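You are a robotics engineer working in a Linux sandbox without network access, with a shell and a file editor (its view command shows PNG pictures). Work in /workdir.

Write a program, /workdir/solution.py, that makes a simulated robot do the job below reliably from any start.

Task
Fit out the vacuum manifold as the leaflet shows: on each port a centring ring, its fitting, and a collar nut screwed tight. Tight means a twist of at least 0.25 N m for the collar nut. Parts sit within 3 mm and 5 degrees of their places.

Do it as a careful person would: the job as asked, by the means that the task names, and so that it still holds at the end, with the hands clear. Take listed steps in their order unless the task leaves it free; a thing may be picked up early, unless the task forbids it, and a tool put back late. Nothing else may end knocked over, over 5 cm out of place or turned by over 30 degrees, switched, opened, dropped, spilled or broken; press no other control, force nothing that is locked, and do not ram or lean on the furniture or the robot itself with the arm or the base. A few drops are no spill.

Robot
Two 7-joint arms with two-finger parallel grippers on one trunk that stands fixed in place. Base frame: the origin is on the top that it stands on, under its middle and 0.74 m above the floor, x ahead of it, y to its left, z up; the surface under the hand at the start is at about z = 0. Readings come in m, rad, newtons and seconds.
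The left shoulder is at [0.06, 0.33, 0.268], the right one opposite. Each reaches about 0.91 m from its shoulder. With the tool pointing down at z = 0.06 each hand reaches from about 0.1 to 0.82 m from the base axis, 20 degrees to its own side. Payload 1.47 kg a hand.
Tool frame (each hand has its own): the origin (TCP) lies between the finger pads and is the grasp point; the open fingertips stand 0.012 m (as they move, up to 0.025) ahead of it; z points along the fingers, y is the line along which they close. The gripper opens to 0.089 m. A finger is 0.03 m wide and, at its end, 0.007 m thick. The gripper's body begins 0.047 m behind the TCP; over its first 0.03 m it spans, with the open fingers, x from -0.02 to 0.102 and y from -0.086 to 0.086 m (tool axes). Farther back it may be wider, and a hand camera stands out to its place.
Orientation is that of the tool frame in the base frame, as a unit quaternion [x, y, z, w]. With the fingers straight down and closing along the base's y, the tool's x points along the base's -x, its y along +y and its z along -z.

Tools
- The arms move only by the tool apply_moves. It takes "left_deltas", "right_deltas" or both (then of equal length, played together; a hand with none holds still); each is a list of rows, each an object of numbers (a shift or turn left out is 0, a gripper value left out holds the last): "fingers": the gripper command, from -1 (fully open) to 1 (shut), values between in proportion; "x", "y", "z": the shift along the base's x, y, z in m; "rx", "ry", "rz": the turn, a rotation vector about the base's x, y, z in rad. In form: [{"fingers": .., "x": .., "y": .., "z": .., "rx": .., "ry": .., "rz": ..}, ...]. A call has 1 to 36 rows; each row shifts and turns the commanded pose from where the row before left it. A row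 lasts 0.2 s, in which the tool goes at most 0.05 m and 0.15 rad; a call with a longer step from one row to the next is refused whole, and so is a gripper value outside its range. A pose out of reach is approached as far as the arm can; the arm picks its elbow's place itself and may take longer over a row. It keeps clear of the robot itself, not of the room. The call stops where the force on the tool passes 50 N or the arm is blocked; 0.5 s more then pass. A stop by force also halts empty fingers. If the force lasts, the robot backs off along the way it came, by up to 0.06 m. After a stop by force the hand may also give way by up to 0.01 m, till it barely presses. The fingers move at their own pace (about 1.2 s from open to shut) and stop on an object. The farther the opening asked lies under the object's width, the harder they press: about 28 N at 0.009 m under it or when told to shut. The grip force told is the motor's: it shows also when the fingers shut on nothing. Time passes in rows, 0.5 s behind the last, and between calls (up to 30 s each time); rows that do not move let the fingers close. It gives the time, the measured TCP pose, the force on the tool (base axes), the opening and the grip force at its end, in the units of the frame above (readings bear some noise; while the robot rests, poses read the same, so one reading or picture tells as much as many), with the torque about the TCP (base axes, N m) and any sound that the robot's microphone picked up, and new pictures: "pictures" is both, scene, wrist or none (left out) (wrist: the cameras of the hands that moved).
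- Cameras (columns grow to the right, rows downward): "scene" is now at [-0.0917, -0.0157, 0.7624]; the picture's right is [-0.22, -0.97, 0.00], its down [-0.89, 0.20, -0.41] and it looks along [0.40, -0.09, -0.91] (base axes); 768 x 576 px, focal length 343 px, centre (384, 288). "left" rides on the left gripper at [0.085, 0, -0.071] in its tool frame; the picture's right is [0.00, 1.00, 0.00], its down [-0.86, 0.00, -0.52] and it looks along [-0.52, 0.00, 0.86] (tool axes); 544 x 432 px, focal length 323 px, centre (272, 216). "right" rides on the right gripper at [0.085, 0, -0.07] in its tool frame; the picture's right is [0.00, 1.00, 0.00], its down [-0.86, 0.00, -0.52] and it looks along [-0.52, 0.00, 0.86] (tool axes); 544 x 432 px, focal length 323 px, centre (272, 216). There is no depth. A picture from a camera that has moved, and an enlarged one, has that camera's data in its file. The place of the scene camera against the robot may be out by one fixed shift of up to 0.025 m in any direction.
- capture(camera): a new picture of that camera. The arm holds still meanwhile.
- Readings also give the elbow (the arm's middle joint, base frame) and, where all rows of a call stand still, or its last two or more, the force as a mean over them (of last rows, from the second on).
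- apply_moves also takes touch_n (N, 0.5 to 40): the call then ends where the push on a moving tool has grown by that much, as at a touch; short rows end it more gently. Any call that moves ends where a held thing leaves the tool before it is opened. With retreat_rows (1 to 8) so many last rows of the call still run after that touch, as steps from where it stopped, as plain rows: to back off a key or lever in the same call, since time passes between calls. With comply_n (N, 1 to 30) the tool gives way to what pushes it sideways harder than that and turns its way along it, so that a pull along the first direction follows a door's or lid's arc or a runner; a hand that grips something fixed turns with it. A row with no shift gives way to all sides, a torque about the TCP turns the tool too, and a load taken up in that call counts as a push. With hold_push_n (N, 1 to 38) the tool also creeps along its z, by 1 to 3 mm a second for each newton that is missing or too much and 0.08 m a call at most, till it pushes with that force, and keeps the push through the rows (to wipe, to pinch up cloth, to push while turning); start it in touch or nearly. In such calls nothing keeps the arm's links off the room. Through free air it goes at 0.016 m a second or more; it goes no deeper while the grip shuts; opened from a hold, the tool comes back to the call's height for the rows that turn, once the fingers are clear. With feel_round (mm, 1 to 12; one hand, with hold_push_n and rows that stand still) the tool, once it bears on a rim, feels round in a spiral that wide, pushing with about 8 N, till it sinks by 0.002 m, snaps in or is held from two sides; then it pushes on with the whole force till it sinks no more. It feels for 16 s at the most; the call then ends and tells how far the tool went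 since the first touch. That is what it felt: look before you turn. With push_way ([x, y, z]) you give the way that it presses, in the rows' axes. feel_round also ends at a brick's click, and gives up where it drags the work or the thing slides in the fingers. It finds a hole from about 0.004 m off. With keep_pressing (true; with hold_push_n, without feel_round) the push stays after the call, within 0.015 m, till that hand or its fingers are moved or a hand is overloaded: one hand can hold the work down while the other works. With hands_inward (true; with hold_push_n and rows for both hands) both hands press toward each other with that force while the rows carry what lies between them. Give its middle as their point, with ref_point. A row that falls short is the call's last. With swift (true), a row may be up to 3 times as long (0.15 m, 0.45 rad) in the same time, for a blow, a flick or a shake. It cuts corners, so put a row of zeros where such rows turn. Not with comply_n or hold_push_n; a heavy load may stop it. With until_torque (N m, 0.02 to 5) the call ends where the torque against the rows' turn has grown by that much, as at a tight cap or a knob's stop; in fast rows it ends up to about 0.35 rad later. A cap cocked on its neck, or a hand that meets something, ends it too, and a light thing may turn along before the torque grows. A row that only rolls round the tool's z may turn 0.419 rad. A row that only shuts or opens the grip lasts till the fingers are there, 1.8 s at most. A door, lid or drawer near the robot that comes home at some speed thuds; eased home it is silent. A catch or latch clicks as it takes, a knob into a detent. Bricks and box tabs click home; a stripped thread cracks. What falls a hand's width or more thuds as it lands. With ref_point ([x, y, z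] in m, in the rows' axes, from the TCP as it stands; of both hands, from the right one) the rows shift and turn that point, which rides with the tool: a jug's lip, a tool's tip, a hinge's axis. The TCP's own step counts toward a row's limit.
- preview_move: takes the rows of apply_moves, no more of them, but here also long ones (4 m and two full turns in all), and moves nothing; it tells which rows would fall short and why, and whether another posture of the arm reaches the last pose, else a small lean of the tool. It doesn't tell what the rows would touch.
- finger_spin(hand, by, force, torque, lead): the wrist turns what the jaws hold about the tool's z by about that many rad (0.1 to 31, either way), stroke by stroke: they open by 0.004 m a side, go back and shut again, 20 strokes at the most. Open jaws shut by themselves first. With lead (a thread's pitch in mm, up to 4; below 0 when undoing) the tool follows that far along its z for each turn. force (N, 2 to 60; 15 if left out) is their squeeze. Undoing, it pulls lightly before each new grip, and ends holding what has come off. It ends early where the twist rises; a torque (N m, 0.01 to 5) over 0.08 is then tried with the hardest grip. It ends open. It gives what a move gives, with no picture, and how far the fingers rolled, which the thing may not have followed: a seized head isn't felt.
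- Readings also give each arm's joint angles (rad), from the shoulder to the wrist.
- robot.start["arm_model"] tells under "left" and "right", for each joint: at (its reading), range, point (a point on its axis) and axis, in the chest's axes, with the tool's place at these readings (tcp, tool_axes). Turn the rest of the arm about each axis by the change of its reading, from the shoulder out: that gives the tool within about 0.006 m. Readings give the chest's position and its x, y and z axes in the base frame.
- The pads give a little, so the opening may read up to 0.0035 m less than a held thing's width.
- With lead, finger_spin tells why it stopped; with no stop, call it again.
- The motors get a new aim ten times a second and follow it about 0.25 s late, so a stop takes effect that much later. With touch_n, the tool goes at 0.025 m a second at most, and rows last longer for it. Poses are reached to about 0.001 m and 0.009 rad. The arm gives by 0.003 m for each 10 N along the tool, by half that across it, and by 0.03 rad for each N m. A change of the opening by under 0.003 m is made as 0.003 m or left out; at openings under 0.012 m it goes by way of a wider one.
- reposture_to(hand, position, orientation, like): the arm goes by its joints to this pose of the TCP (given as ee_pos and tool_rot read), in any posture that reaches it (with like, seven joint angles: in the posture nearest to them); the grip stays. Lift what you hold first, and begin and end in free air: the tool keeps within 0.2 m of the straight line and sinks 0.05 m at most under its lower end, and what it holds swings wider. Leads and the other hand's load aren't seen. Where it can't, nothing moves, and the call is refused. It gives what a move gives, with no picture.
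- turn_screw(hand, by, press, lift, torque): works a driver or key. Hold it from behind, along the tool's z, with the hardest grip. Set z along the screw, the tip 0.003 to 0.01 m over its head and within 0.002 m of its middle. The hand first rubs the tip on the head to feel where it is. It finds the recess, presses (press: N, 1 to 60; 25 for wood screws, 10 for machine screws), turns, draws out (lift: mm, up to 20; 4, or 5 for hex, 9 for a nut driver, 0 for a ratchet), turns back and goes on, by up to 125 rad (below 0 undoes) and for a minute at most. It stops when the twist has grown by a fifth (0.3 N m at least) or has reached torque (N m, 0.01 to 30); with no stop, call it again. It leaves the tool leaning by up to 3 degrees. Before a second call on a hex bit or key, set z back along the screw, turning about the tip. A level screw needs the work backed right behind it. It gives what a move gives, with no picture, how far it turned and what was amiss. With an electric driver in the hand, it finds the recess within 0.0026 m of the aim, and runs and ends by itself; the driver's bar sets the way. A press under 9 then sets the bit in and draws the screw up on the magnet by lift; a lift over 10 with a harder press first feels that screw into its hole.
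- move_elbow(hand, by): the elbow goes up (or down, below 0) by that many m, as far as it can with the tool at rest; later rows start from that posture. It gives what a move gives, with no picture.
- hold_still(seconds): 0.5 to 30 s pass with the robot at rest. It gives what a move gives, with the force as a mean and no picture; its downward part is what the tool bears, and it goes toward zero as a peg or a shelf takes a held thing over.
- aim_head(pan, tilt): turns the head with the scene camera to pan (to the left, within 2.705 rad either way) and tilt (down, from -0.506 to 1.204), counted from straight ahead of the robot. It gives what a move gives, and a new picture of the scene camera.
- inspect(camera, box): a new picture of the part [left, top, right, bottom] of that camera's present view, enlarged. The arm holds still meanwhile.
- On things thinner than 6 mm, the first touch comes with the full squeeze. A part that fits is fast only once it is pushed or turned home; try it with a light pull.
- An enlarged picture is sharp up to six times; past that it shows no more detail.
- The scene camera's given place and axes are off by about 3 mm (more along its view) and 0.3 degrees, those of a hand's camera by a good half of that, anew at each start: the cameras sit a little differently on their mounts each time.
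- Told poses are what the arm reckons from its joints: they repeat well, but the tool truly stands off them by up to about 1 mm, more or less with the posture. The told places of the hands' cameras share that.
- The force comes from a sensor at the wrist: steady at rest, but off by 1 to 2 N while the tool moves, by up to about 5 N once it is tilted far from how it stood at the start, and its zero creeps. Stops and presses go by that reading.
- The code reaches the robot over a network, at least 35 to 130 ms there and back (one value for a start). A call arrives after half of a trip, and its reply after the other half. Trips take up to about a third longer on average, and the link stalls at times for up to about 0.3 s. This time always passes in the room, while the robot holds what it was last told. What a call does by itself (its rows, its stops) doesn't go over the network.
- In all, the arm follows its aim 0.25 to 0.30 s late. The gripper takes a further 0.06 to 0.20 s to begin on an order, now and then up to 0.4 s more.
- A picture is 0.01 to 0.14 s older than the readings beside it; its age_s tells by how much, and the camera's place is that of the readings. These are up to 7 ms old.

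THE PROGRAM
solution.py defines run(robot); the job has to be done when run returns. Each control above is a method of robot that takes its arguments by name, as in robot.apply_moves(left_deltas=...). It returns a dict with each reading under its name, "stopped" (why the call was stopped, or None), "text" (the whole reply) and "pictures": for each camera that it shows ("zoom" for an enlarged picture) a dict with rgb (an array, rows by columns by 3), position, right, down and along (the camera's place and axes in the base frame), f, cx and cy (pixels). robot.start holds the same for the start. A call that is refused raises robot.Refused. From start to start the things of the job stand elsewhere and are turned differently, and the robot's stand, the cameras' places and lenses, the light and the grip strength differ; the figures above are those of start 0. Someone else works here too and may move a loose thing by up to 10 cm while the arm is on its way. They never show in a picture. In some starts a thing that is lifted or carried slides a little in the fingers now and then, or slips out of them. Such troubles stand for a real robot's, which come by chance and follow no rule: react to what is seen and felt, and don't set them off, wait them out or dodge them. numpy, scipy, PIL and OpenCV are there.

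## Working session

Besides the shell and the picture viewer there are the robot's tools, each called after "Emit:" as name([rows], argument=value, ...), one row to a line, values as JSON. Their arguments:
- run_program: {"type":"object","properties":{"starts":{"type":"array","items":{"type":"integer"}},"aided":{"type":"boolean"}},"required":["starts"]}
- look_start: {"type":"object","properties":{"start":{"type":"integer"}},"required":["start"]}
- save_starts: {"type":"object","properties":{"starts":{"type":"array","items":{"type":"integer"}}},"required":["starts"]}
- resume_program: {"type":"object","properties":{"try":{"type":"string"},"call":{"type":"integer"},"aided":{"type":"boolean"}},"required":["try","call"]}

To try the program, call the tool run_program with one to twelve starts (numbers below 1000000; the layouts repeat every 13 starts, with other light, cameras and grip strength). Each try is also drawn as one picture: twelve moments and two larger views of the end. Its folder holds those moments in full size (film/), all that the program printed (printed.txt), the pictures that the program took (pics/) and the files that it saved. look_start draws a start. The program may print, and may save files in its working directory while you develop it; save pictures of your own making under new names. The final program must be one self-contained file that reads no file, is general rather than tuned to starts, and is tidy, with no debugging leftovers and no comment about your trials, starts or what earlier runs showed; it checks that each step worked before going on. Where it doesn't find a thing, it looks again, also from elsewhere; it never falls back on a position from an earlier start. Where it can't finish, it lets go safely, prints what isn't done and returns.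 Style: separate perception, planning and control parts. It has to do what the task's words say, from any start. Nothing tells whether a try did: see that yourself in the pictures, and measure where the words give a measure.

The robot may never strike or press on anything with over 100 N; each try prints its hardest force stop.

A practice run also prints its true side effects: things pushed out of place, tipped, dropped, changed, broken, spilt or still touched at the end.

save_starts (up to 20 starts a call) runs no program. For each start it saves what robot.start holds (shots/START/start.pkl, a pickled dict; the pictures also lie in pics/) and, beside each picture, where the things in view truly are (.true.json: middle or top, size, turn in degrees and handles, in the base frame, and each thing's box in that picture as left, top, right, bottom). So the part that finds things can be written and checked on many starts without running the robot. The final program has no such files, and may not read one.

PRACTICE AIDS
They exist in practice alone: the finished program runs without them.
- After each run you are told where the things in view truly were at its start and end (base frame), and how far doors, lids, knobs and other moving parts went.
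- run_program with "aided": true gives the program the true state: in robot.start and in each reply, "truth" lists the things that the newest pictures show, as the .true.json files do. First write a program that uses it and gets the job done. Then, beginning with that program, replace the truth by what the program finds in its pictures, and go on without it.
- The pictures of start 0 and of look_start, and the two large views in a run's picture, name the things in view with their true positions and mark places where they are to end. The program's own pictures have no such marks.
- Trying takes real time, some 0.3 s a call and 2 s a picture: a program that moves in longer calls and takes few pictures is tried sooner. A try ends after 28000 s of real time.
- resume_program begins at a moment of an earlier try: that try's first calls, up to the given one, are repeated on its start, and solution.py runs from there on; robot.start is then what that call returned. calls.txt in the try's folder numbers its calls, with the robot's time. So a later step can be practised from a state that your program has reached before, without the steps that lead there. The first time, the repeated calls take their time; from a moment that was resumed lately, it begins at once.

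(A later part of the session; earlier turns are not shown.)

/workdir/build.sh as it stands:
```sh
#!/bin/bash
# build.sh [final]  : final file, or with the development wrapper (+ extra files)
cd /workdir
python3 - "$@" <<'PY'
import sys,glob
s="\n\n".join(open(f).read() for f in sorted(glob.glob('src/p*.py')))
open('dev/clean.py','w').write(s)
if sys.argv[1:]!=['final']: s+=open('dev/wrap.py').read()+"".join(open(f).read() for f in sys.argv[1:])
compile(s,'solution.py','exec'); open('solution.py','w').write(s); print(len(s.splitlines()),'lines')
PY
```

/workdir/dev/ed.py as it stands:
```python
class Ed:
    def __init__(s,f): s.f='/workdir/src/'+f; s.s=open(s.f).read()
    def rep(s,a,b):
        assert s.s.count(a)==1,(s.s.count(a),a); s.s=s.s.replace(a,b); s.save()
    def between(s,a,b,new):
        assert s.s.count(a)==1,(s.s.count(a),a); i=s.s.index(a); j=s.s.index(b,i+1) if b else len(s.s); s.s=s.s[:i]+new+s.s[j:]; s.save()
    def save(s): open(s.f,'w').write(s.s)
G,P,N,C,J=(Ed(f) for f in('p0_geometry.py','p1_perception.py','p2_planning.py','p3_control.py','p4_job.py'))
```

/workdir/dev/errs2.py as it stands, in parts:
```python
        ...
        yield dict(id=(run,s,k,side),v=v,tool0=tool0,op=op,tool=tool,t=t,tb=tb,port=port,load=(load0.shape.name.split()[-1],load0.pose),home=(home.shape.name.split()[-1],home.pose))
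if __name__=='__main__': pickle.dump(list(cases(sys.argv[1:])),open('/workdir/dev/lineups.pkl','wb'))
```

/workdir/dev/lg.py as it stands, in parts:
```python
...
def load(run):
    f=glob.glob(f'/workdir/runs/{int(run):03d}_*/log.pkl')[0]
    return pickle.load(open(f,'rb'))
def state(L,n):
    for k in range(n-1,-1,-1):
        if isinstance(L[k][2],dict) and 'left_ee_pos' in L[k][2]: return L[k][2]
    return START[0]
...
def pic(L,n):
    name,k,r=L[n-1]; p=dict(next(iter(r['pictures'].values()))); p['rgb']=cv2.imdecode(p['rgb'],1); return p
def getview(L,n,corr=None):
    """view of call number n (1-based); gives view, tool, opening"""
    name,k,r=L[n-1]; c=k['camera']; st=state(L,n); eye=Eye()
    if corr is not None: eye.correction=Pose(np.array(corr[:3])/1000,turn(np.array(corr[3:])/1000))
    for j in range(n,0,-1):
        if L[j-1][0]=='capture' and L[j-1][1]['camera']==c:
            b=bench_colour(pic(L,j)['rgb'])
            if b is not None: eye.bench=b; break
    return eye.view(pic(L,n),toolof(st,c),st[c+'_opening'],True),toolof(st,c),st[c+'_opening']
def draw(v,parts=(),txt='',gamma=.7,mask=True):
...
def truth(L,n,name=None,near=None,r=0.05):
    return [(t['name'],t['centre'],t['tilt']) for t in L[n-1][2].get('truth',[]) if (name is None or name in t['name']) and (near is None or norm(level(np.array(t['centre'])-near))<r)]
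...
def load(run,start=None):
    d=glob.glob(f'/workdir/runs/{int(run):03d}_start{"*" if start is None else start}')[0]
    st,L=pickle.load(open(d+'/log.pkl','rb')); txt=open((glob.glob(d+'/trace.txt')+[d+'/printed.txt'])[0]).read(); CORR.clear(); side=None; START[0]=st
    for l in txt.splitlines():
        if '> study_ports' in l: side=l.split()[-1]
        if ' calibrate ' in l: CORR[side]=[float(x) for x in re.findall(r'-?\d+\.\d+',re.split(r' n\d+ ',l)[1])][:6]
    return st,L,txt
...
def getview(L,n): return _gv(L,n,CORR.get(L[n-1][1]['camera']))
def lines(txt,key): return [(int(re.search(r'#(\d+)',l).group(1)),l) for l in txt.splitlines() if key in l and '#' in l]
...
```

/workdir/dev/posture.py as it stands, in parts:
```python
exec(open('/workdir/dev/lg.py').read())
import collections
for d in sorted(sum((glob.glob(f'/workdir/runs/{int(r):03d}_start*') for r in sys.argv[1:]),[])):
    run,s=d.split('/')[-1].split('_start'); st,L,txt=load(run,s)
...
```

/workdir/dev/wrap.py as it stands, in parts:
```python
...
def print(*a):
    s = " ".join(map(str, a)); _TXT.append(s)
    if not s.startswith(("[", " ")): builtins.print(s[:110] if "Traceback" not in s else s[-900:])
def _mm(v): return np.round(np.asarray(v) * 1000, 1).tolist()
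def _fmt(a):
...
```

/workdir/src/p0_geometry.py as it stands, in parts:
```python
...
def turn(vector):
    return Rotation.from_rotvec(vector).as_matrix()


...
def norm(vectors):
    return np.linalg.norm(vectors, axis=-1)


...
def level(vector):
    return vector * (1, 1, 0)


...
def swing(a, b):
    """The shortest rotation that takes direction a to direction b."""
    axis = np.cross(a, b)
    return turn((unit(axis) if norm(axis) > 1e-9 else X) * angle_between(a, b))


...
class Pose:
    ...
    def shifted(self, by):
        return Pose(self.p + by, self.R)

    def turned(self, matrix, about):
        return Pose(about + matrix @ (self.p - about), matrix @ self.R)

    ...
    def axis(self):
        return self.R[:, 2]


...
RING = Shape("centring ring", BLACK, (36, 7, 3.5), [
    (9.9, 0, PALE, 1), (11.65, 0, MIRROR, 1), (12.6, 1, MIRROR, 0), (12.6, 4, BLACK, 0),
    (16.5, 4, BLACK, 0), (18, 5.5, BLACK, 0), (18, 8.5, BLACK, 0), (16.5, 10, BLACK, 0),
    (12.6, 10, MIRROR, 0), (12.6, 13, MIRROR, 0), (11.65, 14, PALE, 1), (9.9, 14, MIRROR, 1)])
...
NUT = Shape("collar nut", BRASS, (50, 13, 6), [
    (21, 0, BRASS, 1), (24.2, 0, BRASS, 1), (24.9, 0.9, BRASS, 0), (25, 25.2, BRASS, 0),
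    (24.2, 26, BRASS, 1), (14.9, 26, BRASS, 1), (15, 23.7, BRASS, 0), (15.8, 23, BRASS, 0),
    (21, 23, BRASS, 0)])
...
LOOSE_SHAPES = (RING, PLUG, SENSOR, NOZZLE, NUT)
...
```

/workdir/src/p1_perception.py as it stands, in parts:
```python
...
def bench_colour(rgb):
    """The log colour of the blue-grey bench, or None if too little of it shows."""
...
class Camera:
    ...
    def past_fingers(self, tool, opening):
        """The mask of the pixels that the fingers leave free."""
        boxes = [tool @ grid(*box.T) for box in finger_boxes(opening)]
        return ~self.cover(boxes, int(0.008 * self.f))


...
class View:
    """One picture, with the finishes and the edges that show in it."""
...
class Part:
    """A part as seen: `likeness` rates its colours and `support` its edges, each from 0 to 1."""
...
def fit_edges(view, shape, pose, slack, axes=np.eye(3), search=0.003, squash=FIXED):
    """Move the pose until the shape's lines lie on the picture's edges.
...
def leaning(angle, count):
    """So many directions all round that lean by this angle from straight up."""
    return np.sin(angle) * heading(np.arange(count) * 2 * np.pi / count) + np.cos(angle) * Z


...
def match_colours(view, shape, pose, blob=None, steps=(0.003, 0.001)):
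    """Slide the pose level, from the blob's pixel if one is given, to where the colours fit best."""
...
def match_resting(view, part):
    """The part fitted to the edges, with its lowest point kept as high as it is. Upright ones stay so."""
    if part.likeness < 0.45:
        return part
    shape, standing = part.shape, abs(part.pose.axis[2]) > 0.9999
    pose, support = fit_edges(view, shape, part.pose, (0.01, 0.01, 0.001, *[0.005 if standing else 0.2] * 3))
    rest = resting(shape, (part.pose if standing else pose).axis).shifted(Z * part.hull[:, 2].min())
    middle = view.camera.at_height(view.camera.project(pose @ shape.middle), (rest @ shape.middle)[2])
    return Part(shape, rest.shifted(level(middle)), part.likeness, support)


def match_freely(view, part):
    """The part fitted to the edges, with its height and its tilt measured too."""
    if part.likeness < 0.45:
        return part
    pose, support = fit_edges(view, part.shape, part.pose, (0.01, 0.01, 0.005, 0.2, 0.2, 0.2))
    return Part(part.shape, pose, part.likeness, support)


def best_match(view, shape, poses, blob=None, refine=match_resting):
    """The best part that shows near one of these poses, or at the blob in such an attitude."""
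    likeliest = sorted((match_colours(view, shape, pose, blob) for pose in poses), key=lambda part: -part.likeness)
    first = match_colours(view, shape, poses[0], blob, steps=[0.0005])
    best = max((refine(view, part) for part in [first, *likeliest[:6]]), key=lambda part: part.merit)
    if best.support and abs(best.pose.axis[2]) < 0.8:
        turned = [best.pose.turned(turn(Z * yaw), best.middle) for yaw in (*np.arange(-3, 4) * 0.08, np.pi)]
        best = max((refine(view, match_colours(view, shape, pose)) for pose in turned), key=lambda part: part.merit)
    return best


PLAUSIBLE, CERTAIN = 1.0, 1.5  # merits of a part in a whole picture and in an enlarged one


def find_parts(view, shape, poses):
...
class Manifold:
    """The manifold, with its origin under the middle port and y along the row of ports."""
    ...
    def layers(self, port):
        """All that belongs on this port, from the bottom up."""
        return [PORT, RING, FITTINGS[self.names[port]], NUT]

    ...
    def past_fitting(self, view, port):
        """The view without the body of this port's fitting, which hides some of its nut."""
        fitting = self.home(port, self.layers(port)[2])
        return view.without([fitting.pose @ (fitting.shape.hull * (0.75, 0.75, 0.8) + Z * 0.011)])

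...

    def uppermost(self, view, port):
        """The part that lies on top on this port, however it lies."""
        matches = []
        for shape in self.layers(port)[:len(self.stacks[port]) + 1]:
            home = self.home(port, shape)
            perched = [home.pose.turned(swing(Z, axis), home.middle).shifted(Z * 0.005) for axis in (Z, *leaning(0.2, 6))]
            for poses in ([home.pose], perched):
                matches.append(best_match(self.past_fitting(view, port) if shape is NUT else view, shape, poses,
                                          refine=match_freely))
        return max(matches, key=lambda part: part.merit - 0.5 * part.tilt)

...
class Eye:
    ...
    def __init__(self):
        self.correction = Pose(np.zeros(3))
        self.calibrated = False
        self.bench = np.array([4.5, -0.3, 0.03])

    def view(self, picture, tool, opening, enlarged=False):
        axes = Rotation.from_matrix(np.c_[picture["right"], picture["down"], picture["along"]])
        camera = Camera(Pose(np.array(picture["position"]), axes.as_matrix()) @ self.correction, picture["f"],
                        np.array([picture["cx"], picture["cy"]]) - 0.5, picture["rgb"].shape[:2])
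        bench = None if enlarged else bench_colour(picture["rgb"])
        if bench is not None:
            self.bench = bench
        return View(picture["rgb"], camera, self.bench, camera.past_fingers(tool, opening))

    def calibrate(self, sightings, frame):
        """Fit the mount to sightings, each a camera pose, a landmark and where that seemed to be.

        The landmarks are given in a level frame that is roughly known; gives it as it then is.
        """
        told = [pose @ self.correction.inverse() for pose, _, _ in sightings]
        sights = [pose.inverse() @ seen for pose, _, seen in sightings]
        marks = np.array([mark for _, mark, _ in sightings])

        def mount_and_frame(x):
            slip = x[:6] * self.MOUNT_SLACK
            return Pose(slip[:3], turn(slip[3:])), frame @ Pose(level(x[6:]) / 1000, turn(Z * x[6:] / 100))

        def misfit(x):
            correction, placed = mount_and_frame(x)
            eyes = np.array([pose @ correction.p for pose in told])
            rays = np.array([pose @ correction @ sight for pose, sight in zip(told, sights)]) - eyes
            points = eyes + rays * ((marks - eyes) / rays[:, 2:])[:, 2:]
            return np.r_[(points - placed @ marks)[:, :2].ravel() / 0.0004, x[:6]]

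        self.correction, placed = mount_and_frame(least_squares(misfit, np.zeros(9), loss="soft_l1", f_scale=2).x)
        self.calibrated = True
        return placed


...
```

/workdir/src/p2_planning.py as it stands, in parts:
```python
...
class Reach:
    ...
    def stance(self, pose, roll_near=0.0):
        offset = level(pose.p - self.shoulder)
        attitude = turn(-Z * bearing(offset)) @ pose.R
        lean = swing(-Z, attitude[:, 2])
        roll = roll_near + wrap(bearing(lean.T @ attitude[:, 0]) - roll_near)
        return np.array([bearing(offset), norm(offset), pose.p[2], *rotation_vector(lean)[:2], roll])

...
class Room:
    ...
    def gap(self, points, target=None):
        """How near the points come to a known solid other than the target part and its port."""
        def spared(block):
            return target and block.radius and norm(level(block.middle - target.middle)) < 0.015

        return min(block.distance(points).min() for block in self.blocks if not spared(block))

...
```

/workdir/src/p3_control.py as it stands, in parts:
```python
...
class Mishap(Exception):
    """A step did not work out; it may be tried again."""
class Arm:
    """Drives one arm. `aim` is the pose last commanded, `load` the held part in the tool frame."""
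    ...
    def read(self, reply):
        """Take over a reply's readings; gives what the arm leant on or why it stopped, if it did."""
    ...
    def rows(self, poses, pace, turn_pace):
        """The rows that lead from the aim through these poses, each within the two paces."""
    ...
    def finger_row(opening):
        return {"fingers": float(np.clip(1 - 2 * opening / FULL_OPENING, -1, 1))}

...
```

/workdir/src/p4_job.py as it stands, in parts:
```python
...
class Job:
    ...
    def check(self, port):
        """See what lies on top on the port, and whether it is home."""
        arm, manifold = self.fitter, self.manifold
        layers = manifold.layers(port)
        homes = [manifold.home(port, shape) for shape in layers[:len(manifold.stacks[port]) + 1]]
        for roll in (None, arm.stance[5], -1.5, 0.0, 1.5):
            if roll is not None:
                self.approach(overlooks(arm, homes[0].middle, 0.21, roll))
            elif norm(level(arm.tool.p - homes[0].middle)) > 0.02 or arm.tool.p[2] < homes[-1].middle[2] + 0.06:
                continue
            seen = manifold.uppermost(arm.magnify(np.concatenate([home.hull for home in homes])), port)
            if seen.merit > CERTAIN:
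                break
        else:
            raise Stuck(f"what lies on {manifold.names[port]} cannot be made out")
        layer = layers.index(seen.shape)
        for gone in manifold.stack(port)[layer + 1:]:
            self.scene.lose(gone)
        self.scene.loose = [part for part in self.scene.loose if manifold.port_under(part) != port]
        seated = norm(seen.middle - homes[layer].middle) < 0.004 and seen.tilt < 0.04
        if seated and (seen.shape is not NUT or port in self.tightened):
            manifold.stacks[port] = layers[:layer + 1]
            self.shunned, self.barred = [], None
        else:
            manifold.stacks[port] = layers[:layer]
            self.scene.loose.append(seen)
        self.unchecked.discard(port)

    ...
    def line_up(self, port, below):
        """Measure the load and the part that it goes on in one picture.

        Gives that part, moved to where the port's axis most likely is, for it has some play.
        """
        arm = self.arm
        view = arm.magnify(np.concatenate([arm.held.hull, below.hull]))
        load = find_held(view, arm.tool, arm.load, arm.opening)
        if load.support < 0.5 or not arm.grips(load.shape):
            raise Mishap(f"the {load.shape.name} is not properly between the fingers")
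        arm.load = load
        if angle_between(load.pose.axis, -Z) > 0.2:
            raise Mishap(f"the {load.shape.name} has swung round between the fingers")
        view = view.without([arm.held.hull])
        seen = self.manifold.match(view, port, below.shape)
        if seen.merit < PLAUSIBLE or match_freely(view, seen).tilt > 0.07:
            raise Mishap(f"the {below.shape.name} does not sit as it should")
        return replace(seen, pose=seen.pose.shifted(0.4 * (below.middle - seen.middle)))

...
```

View /workdir/view/a.png

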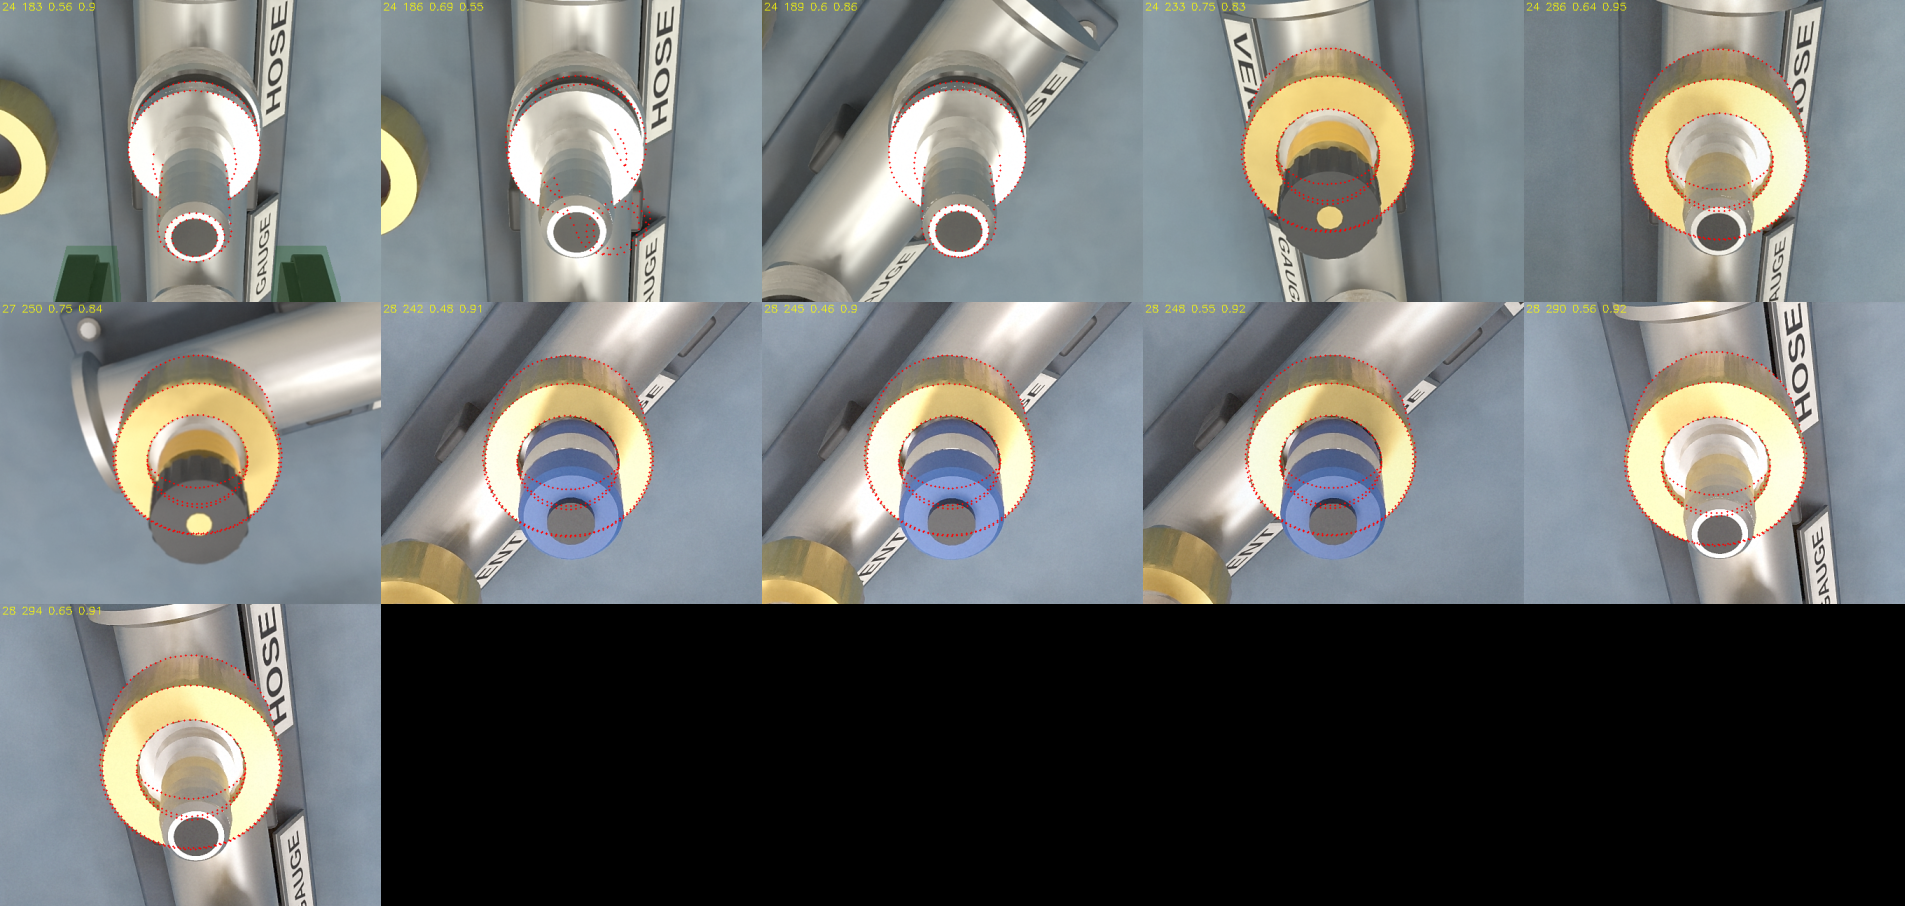

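```bash
cd /workdir && cat > dev/upper.py <<'E'
exec(open('/workdir/dev/lg.py').read())
import multiprocessing as mp
cv2.setNumThreads(1)
def free(view,part):
    if part.likeness<0.15: return part
    pose, support = fit_edges(view, part.shape, part.pose, (0.01, 0.01, 0.005, 0.2, 0.2, 0.2)); return Part(part.shape, pose, part.likeness, support)
def one(d):
    run,s=d.split('/')[-1].split('_start'); st,L,txt=load(run,s); out=[]
    for n,l in lines(txt,' uppermost '):
        home=np.array(eval(l.split('home')[1])+[0])/1000; port=int(l.split()[3])
        m=Manifold(Pose(home-Y*(1-port)*0.09)); m.label_scores=np.eye(3); v,_,_=getview(L,n)
        tr=[t for t in truth(L,n,None,home,0.02) if t[0] in [x.name for x in LOOSE_SHAPES] and t[1][2]>0.07]
        lay=m.layers(port); top=max([0]+[[x.name for x in lay].index(t[0]) for t in tr if t[0] in [x.name for x in lay]])
        res=[]
        for shape in lay:
            h=m.home(port,shape)
            perched = [h.pose.turned(swing(Z, axis), h.middle).shifted(Z * 0.005) for axis in (Z, *leaning(0.2, 6))]
            for poses in ([h.pose],perched):
                p=best_match(m.past_fitting(v, port) if shape is NUT else v, shape, poses, refine=free)
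                res.append((lay.index(shape),p.likeness,p.support,p.tilt,norm(level(p.middle-h.middle)),(p.middle-h.middle)[2]))
        out.append((run,s,n,port,top,[t for t in tr if t[0]==lay[top].name],np.array(res)))
    return out
if __name__=='__main__':
    ds=sorted(sum((glob.glob(f'/workdir/runs/{int(r):03d}_start*') for r in sys.argv[1:]),[]))
    with mp.Pool(2) as p: R=sum(p.map(one,ds,1),[])
    pickle.dump(R,open('/tmp/upper.pkl','wb')); print(len(R))
E
export OMP_NUM_THREADS=1; time python3 dev/upper.py 15 23; cat > /tmp/a.py <<'E'
import pickle,numpy as np
np.set_printoptions(precision=2,suppress=True,linewidth=200)
R=pickle.load(open('/tmp/upper.pkl','rb'))
for w in (1,0.7,0.5,0.3):
    good=[];bad=[];gap=[]
    for run,s,n,port,top,tr,res in R:
        if s=='29' and n>535: continue
        sc=w*res[:,1]+(2-w)*res[:,2]-0.5*res[:,3]
        g=sc[res[:,0]==top].max(); b=sc[res[:,0]!=top].max(); good.append(g); bad.append(b); gap.append(g-b)
    print(w,'good',np.sort(good)[:10],'bad',np.sort(bad)[-8:],'gap',np.sort(gap)[:8])
for run,s,n,port,top,tr,res in R:
    sc=0.5*res[:,1]+1.5*res[:,2]-0.5*res[:,3]; res=res*[1,1,1,1,1000,1000]
    g=np.where(res[:,0]==top,sc,-9).argmax(); b=np.where(res[:,0]!=top,sc,-9).argmax()
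    if sc[g]<1.6 or sc[b]>1.35: print(run,s,n,port,top,[t[1:] for t in tr],res[g],res[b])
E
python3 /tmp/a.py
```

```text
284
1 good [0.09 0.11 0.55 0.55 0.61 0.61 0.65 0.7  0.71 0.89] bad [1.68 1.68 1.79 1.81 1.85 1.88 1.9  1.91] gap [-1.57 -1.52 -1.35 -1.2  -1.2  -1.13 -1.05 -1.02]
0.7 good [0.07 0.08 0.56 0.57 0.57 0.64 0.69 0.81 0.83 0.86] bad [1.72 1.74 1.81 1.82 1.86 1.87 1.91 1.92] gap [-1.66 -1.59 -1.36 -1.22 -1.15 -1.13 -1.12 -1.06]
0.5 good [0.05 0.05 0.55 0.56 0.58 0.66 0.72 0.84 0.89 0.91] bad [1.77 1.77 1.78 1.84 1.87 1.88 1.92 1.93] gap [-1.72 -1.63 -1.36 -1.23 -1.18 -1.16 -1.09 -1.06]
0.3 good [0.03 0.03 0.52 0.57 0.59 0.68 0.74 0.82 0.97 0.99] bad [1.77 1.81 1.85 1.86 1.87 1.91 1.93 1.94] gap [-1.78 -1.68 -1.37 -1.24 -1.24 -1.17 -1.11 -1.01]
015 23 68 0 1 [([0.259, -0.018, 0.079], 0)] [ 1.    0.87  1.    0.    0.49 -0.81] [ 0.    0.53  0.74  0.03  3.06 -2.08]
015 24 89 1 1 [([0.26, -0.107, 0.079], 0)] [ 1.    0.95  0.98  0.    0.96 -0.16] [ 0.    0.52  0.74  0.    0.82 -1.25]
015 24 106 2 1 [([0.261, -0.198, 0.079], 0)] [ 1.    0.86  0.99  0.01  0.96 -0.13] [ 0.    0.58  0.71  0.01  0.75 -0.93]
015 24 172 2 2 [([0.261, -0.197, 0.106], 0)] [2.   0.37 0.89 0.   0.68 0.83] [ 0.    0.21  0.48  0.    1.15 -1.41]
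015 24 175 2 2 [([0.261, -0.197, 0.106], 0)] [2.   0.37 0.9  0.   0.65 1.28] [ 0.    0.17  0.55  0.    1.14 -1.03]
015 24 178 2 2 [([0.261, -0.197, 0.106], 0)] [2.   0.37 0.86 0.   0.58 0.73] [ 0.    0.2   0.48  0.01  1.39 -1.97]
015 24 240 1 3 [([0.26, -0.108, 0.08], 0)] [3.   0.44 0.85 0.01 1.6  0.61] [2.   0.49 0.64 0.   1.5  0.1 ]
015 24 244 1 3 [([0.26, -0.108, 0.08], 0)] [3.   0.49 0.84 0.01 1.41 0.47] [2.   0.61 0.64 0.   1.37 0.15]
015 24 247 1 3 [([0.26, -0.108, 0.08], 0)] [3.   0.51 0.87 0.01 1.59 0.05] [2.   0.69 0.65 0.   1.47 0.09]
015 28 367 1 3 [([0.26, -0.158, 0.086], 0)] [3.   0.52 0.89 0.01 1.07 5.81] [2.   0.49 0.71 0.01 0.03 0.21]
015 28 370 1 3 [([0.26, -0.158, 0.086], 0)] [3.   0.52 0.94 0.01 1.32 5.2 ] [2.   0.57 0.72 0.01 0.09 0.11]
015 29 120 0 0 [] [ 0.    0.55  0.63  0.    0.85 -0.5 ] [ 1.    0.57  0.99  0.    1.16 -0.56]
015 29 142 1 0 [] [ 0.    0.54  0.64  0.01  0.93 -1.57] [ 1.    0.83  0.95  0.    0.41 -0.31]
023 24 186 2 2 [([0.26, -0.198, 0.106], 0)] [2.   0.38 0.91 0.   0.39 0.84] [0.   0.16 0.54 0.05 3.48 4.25]
023 24 189 2 2 [([0.26, -0.198, 0.106], 0)] [2.   0.6  0.86 0.   0.22 0.71] [1.   0.3  0.42 0.03 0.45 7.76]
023 28 70 0 1 [([0.259, -0.068, 0.079], 0)] [ 1.    0.93  0.98  0.    0.74 -0.63] [ 0.    0.57  0.74  0.04  3.3  -1.9 ]
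023 28 242 1 3 [([0.26, -0.158, 0.086], 0)] [3.   0.48 0.9  0.   1.33 5.23] [2.   0.55 0.7  0.03 0.25 0.31]
023 28 245 1 3 [([0.26, -0.158, 0.086], 0)] [3.   0.45 0.91 0.01 1.19 6.06] [2.   0.51 0.71 0.03 0.34 0.4 ]
023 29 366 2 0 [] [ 0.    0.55  0.66  0.05  3.81 -2.69] [ 1.    0.95  0.93  0.    0.42 -0.39]
023 29 382 0 0 [] [ 0.    0.51  0.41  0.05  7.87 -1.  ] [2.   0.94 0.97 0.   1.18 1.15]
023 29 407 1 0 [] [ 0.    0.28  0.31  0.07  4.79 -4.05] [ 2.    0.92  0.98  0.    0.44 -0.45]
023 29 429 2 0 [] [0.   0.3  0.43 0.16 0.94 1.79] [ 2.    1.    0.85  0.    0.7  -0.  ]
023 29 448 0 0 [] [0.   0.3  0.37 0.24 8.37 4.65] [3.   0.78 0.9  0.01 0.93 5.53]
023 29 455 0 0 [] [0.   0.42 0.31 0.25 6.98 3.64] [ 3.    0.75  0.91  0.01  0.45 -0.26]
023 29 473 1 0 [] [ 0.    0.27  0.37  0.06  7.11 -1.06] [2.   0.83 0.98 0.   0.77 0.32]
023 29 477 2 0 [] [0.   0.16 0.56 0.03 4.09 2.86] [2.   0.82 0.86 0.   1.2  0.43]
023 29 494 1 0 [] [ 0.    0.11  0.    0.   10.82  0.  ] [3.   0.74 0.94 0.01 0.74 5.2 ]
023 29 504 1 0 [] [ 0.    0.09  0.    0.   10.82  0.  ] [ 3.    0.75  0.87  0.01  0.52 -0.03]
023 29 522 2 0 [] [0.   0.17 0.55 0.04 3.56 3.1 ] [2.   0.76 0.88 0.   1.02 0.43]
023 29 539 2 3 [([0.261, -0.199, 0.102], 180)] [ 3.    0.83  0.56  0.   10.65 -0.92] [ 2.    0.21  0.54  0.02  0.7  -0.16]
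023 29 542 2 3 [([0.261, -0.199, 0.102], 180)] [ 3.    0.83  0.57  0.   10.55 -1.15] [ 2.    0.2   0.59  0.01  0.61 -0.31]
023 29 545 2 3 [([0.261, -0.199, 0.102], 180)] [ 3.    0.84  0.57  0.01 10.55 -1.01] [2.   0.21 0.56 0.01 0.59 0.08]
023 29 548 2 3 [([0.261, -0.199, 0.102], 180)] [ 3.    0.83  0.63  0.02 13.11 -2.26] [2.   0.21 0.59 0.01 0.46 1.44]
023 29 552 2 3 [([0.261, -0.199, 0.102], 180)] [3.   0.81 0.56 0.15 6.26 6.27] [ 2.    0.53  0.53  0.    0.78 -0.31]
real	1m38.511s
user	3m11.709s
sys	0m1.525s
```

```bash
cd /workdir && cat > /tmp/a.py <<'E'
exec(open('/workdir/dev/lg.py').read())
for run,s,side in ((23,24,'right'),(23,28,'right'),(23,29,'right')):
    st,L,txt=load(run,s); out=[]
    for n in range(1,len(L)+1):
        if L[n-1][0] in ('capture','inspect') and L[n-1][1]['camera']==side and (s!=29 or n>440):
            b=bench_colour(pic(L,n)['rgb'])
            if b is not None: out.append(f"{n}{L[n-1][0][0]}z{state(L,n)[side+'_ee_pos'][2]*100:.0f}:{b[0]:.2f},{b[1]:.2f}")
    print(s,' '.join(out))
E
python3 /tmp/a.py
```

```text
24 5cz36:4.60,-0.22 6iz36:4.73,-0.21 7iz36:4.83,-0.19 13cz33:4.66,-0.23 14iz33:4.94,-0.21 15iz33:4.78,-0.21 16iz33:4.91,-0.21 17iz33:4.85,-0.21 21cz20:4.69,-0.23 24cz27:4.74,-0.22 25iz27:4.84,-0.23 29cz17:4.70,-0.21 33cz23:4.72,-0.22 144cz9:4.61,-0.21 147cz5:4.56,-0.21 152iz18:4.88,-0.22 156iz18:4.90,-0.22 166iz18:4.91,-0.21 170cz9:4.64,-0.22 173cz4:4.53,-0.21 178iz18:4.94,-0.21 183iz18:4.73,-0.19 186iz21:4.73,-0.19 189iz21:4.73,-0.19 192iz21:4.80,-0.21 196cz9:4.66,-0.21 199cz3:4.62,-0.21 204iz21:4.74,-0.22 220iz21:4.87,-0.21 233iz21:4.73,-0.22 236cz9:4.69,-0.21 239cz3:4.52,-0.21 244iz21:4.84,-0.23 250iz21:4.85,-0.22 257iz21:4.89,-0.21
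28 4cz28:4.72,-0.25 5iz28:4.80,-0.24 6iz28:4.84,-0.23 7iz28:4.86,-0.24 13cz33:4.68,-0.25 14iz33:4.82,-0.24 15iz33:4.97,-0.24 16iz33:4.78,-0.24 17iz33:4.88,-0.24 18iz33:4.67,-0.26 23cz20:4.82,-0.25 27cz27:4.81,-0.25 30cz17:4.68,-0.24 34cz23:4.69,-0.25 225cz9:4.68,-0.24 228cz3:4.61,-0.24 233iz21:4.90,-0.25 242iz21:4.85,-0.24 245iz21:4.89,-0.24 248iz21:4.77,-0.24 251iz21:4.74,-0.25 258iz21:4.78,-0.24 261cz9:4.77,-0.23 264cz3:4.62,-0.23 269iz21:4.81,-0.25 281iz21:4.80,-0.24 290iz21:4.86,-0.23 294iz21:4.80,-0.23
29 448iz21:4.62,-0.25 455iz21:4.67,-0.23 459cz9:4.31,-0.24 462cz3:4.17,-0.24 468cz21:4.53,-0.24 469cz21:4.48,-0.24 470iz21:4.65,-0.24 473iz21:4.70,-0.23 477iz21:4.56,-0.23 480cz9:4.44,-0.24 483cz3:4.18,-0.24 488iz21:4.73,-0.24 494iz21:4.73,-0.23 504iz21:4.62,-0.23 508cz9:4.35,-0.24 511cz3:4.20,-0.24 517cz21:4.50,-0.24 518cz21:4.51,-0.24 519iz21:4.65,-0.24 522iz21:4.56,-0.23 526cz9:4.37,-0.24 529cz3:4.15,-0.24 534iz21:4.75,-0.25 539iz21:4.63,-0.23 542iz21:4.64,-0.23 545iz21:4.58,-0.23 548iz21:4.64,-0.24 552iz21:4.44,-0.26
```

```bash
cd /workdir && cat > /tmp/e.py <<'E'
exec(open('/workdir/dev/ed.py').read())
P.rep('''Upright ones stay so."""
    if part.likeness < 0.45:
        return part
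''','''Upright ones stay so."""
''')
P.rep('''measured too."""
    if part.likeness < 0.45:
        return part
''','''measured too."""
''')
P.between('''    likeliest = sorted((match''','''

PLAUSIBLE, CERTAIN''','''    def best_of(parts):
        refined = [refine(view, part) if part.likeness > (0.25 if blob is None else 0.45) else part for part in parts]
        return max(refined, key=lambda part: part.merit)

    likeliest = sorted((match_colours(view, shape, pose, blob) for pose in poses), key=lambda part: -part.likeness)
    best = best_of([match_colours(view, shape, poses[0], blob, steps=[0.0005]), *likeliest[:6]])
    if best.support and abs(best.pose.axis[2]) < 0.8:
        turned = [best.pose.turned(turn(Z * yaw), best.middle) for yaw in (*np.arange(-3, 4) * 0.08, np.pi)]
        best = best_of([match_colours(view, shape, pose) for pose in turned])
    return best
''')
P.rep("key=lambda part: part.merit - 0.5 * part.tilt)","key=lambda part: part.support + 0.2 * part.likeness - 0.3 * part.tilt)")
P.rep('''"""The part that lies on top on this port, however it lies."""''','''"""The part that lies on top on this port, however it lies; for the glare there, its edges count most."""''')
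P.rep('''        self.bench = np.array([4.5, -0.3, 0.03])
''','''        self.benches = dict.fromkeys(("lit", "shaded"), np.array([4.5, -0.3, 0.03]))
''')
P.between('''        bench = None if enlarged else''','''
    def calibrate''','''        light = "lit" if camera.pose.p[2] > 0.2 else "shaded"
        if not enlarged and (bench := bench_colour(picture["rgb"])) is not None:
            self.benches[light] = bench
        return View(picture["rgb"], camera, self.benches[light], camera.past_fingers(tool, opening))
''')
J.rep("for roll in (None, arm.stance[5], -1.5, 0.0, 1.5):","for attempt, roll in enumerate((None, arm.stance[5], -1.5, 0.0, 1.5)):")
J.rep('''            if seen.merit > CERTAIN:
                break''','''            if seen.support > 0.8 - 0.03 * attempt:
                break''')
J.rep("if load.support < 0.5 or","if load.support < 0.6 or")
E
python3 /tmp/e.py
python3 - <<'E'
s=open('/workdir/dev/lg.py').read()
a=s.index("    for j in range(n,0,-1):"); b=s.index("    return eye.view(pic(L,n)")
s=s[:a]+'''    hi=lambda j: next(iter(L[j-1][2]['pictures'].values()))['position'][2]>0.2
    for j in range(n,0,-1):
        if L[j-1][0]=='capture' and L[j-1][1]['camera']==c and hi(j)==hi(n):
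            b=bench_colour(pic(L,j)['rgb'])
            if b is not None: eye.benches=dict(lit=b,shaded=b); break
'''+s[b:]
open('/workdir/dev/lg.py','w').write(s)
E
cat > dev/h3.py <<'E'

# ---- recovery test: the fingers are opened in mid-carry now and then
_play = Arm.play; _RNG = []; _DROPS = [4]
def _dropping(arm, rows, **options):
    if not _RNG: _RNG.append(np.random.default_rng(int(abs(arm.tool.p).sum() * 1e5) + _SEED))
    rng = _RNG[0]
    far = norm(np.array([sum(r.get(c, 0) for r in rows) for c in "xy"])) > 0.05
    if arm.load and far and not options and _DROPS[0] and rng.random() < (0.25 if arm.load.shape is RING else 0.45):
        _DROPS[0] -= 1; k = int(rng.integers(1, min(len(rows), 30))); op = arm.opening; ring = arm.load.shape is RING
        with suppress(Mishap): _play(arm, rows[:k] + [r | arm.finger_row(arm.load.shape.width + 0.006) for r in rows[k:k + 2]])
        print(f"[{_T[0]:.0f} #{len(_LOG)}]    INJECT {_fmt(arm.held)}")
        with suppress(Mishap): _play(arm, [arm.finger_row(arm.load.shape.width + 0.008)])
        with suppress(Mishap): _play(arm, [arm.finger_row(op if ring else 0)])
        raise Mishap("X " + _fmt(arm.load.shape))
    return _play(arm, rows, **options)
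Arm.play = _dropping
_SEED = 0
E
sed -i 's/builtins.print(s\[:110\] if/builtins.print(s.replace("Trying again: ", "~").replace("stopped in row ", "")[:48] if/' dev/wrap.py
bash build.sh dev/h3.py; rm -rf runs/00[2-9]_* runs/010_* runs/01[6-9]_* runs/02[0-2]_*
```

```text
1835 lines
```

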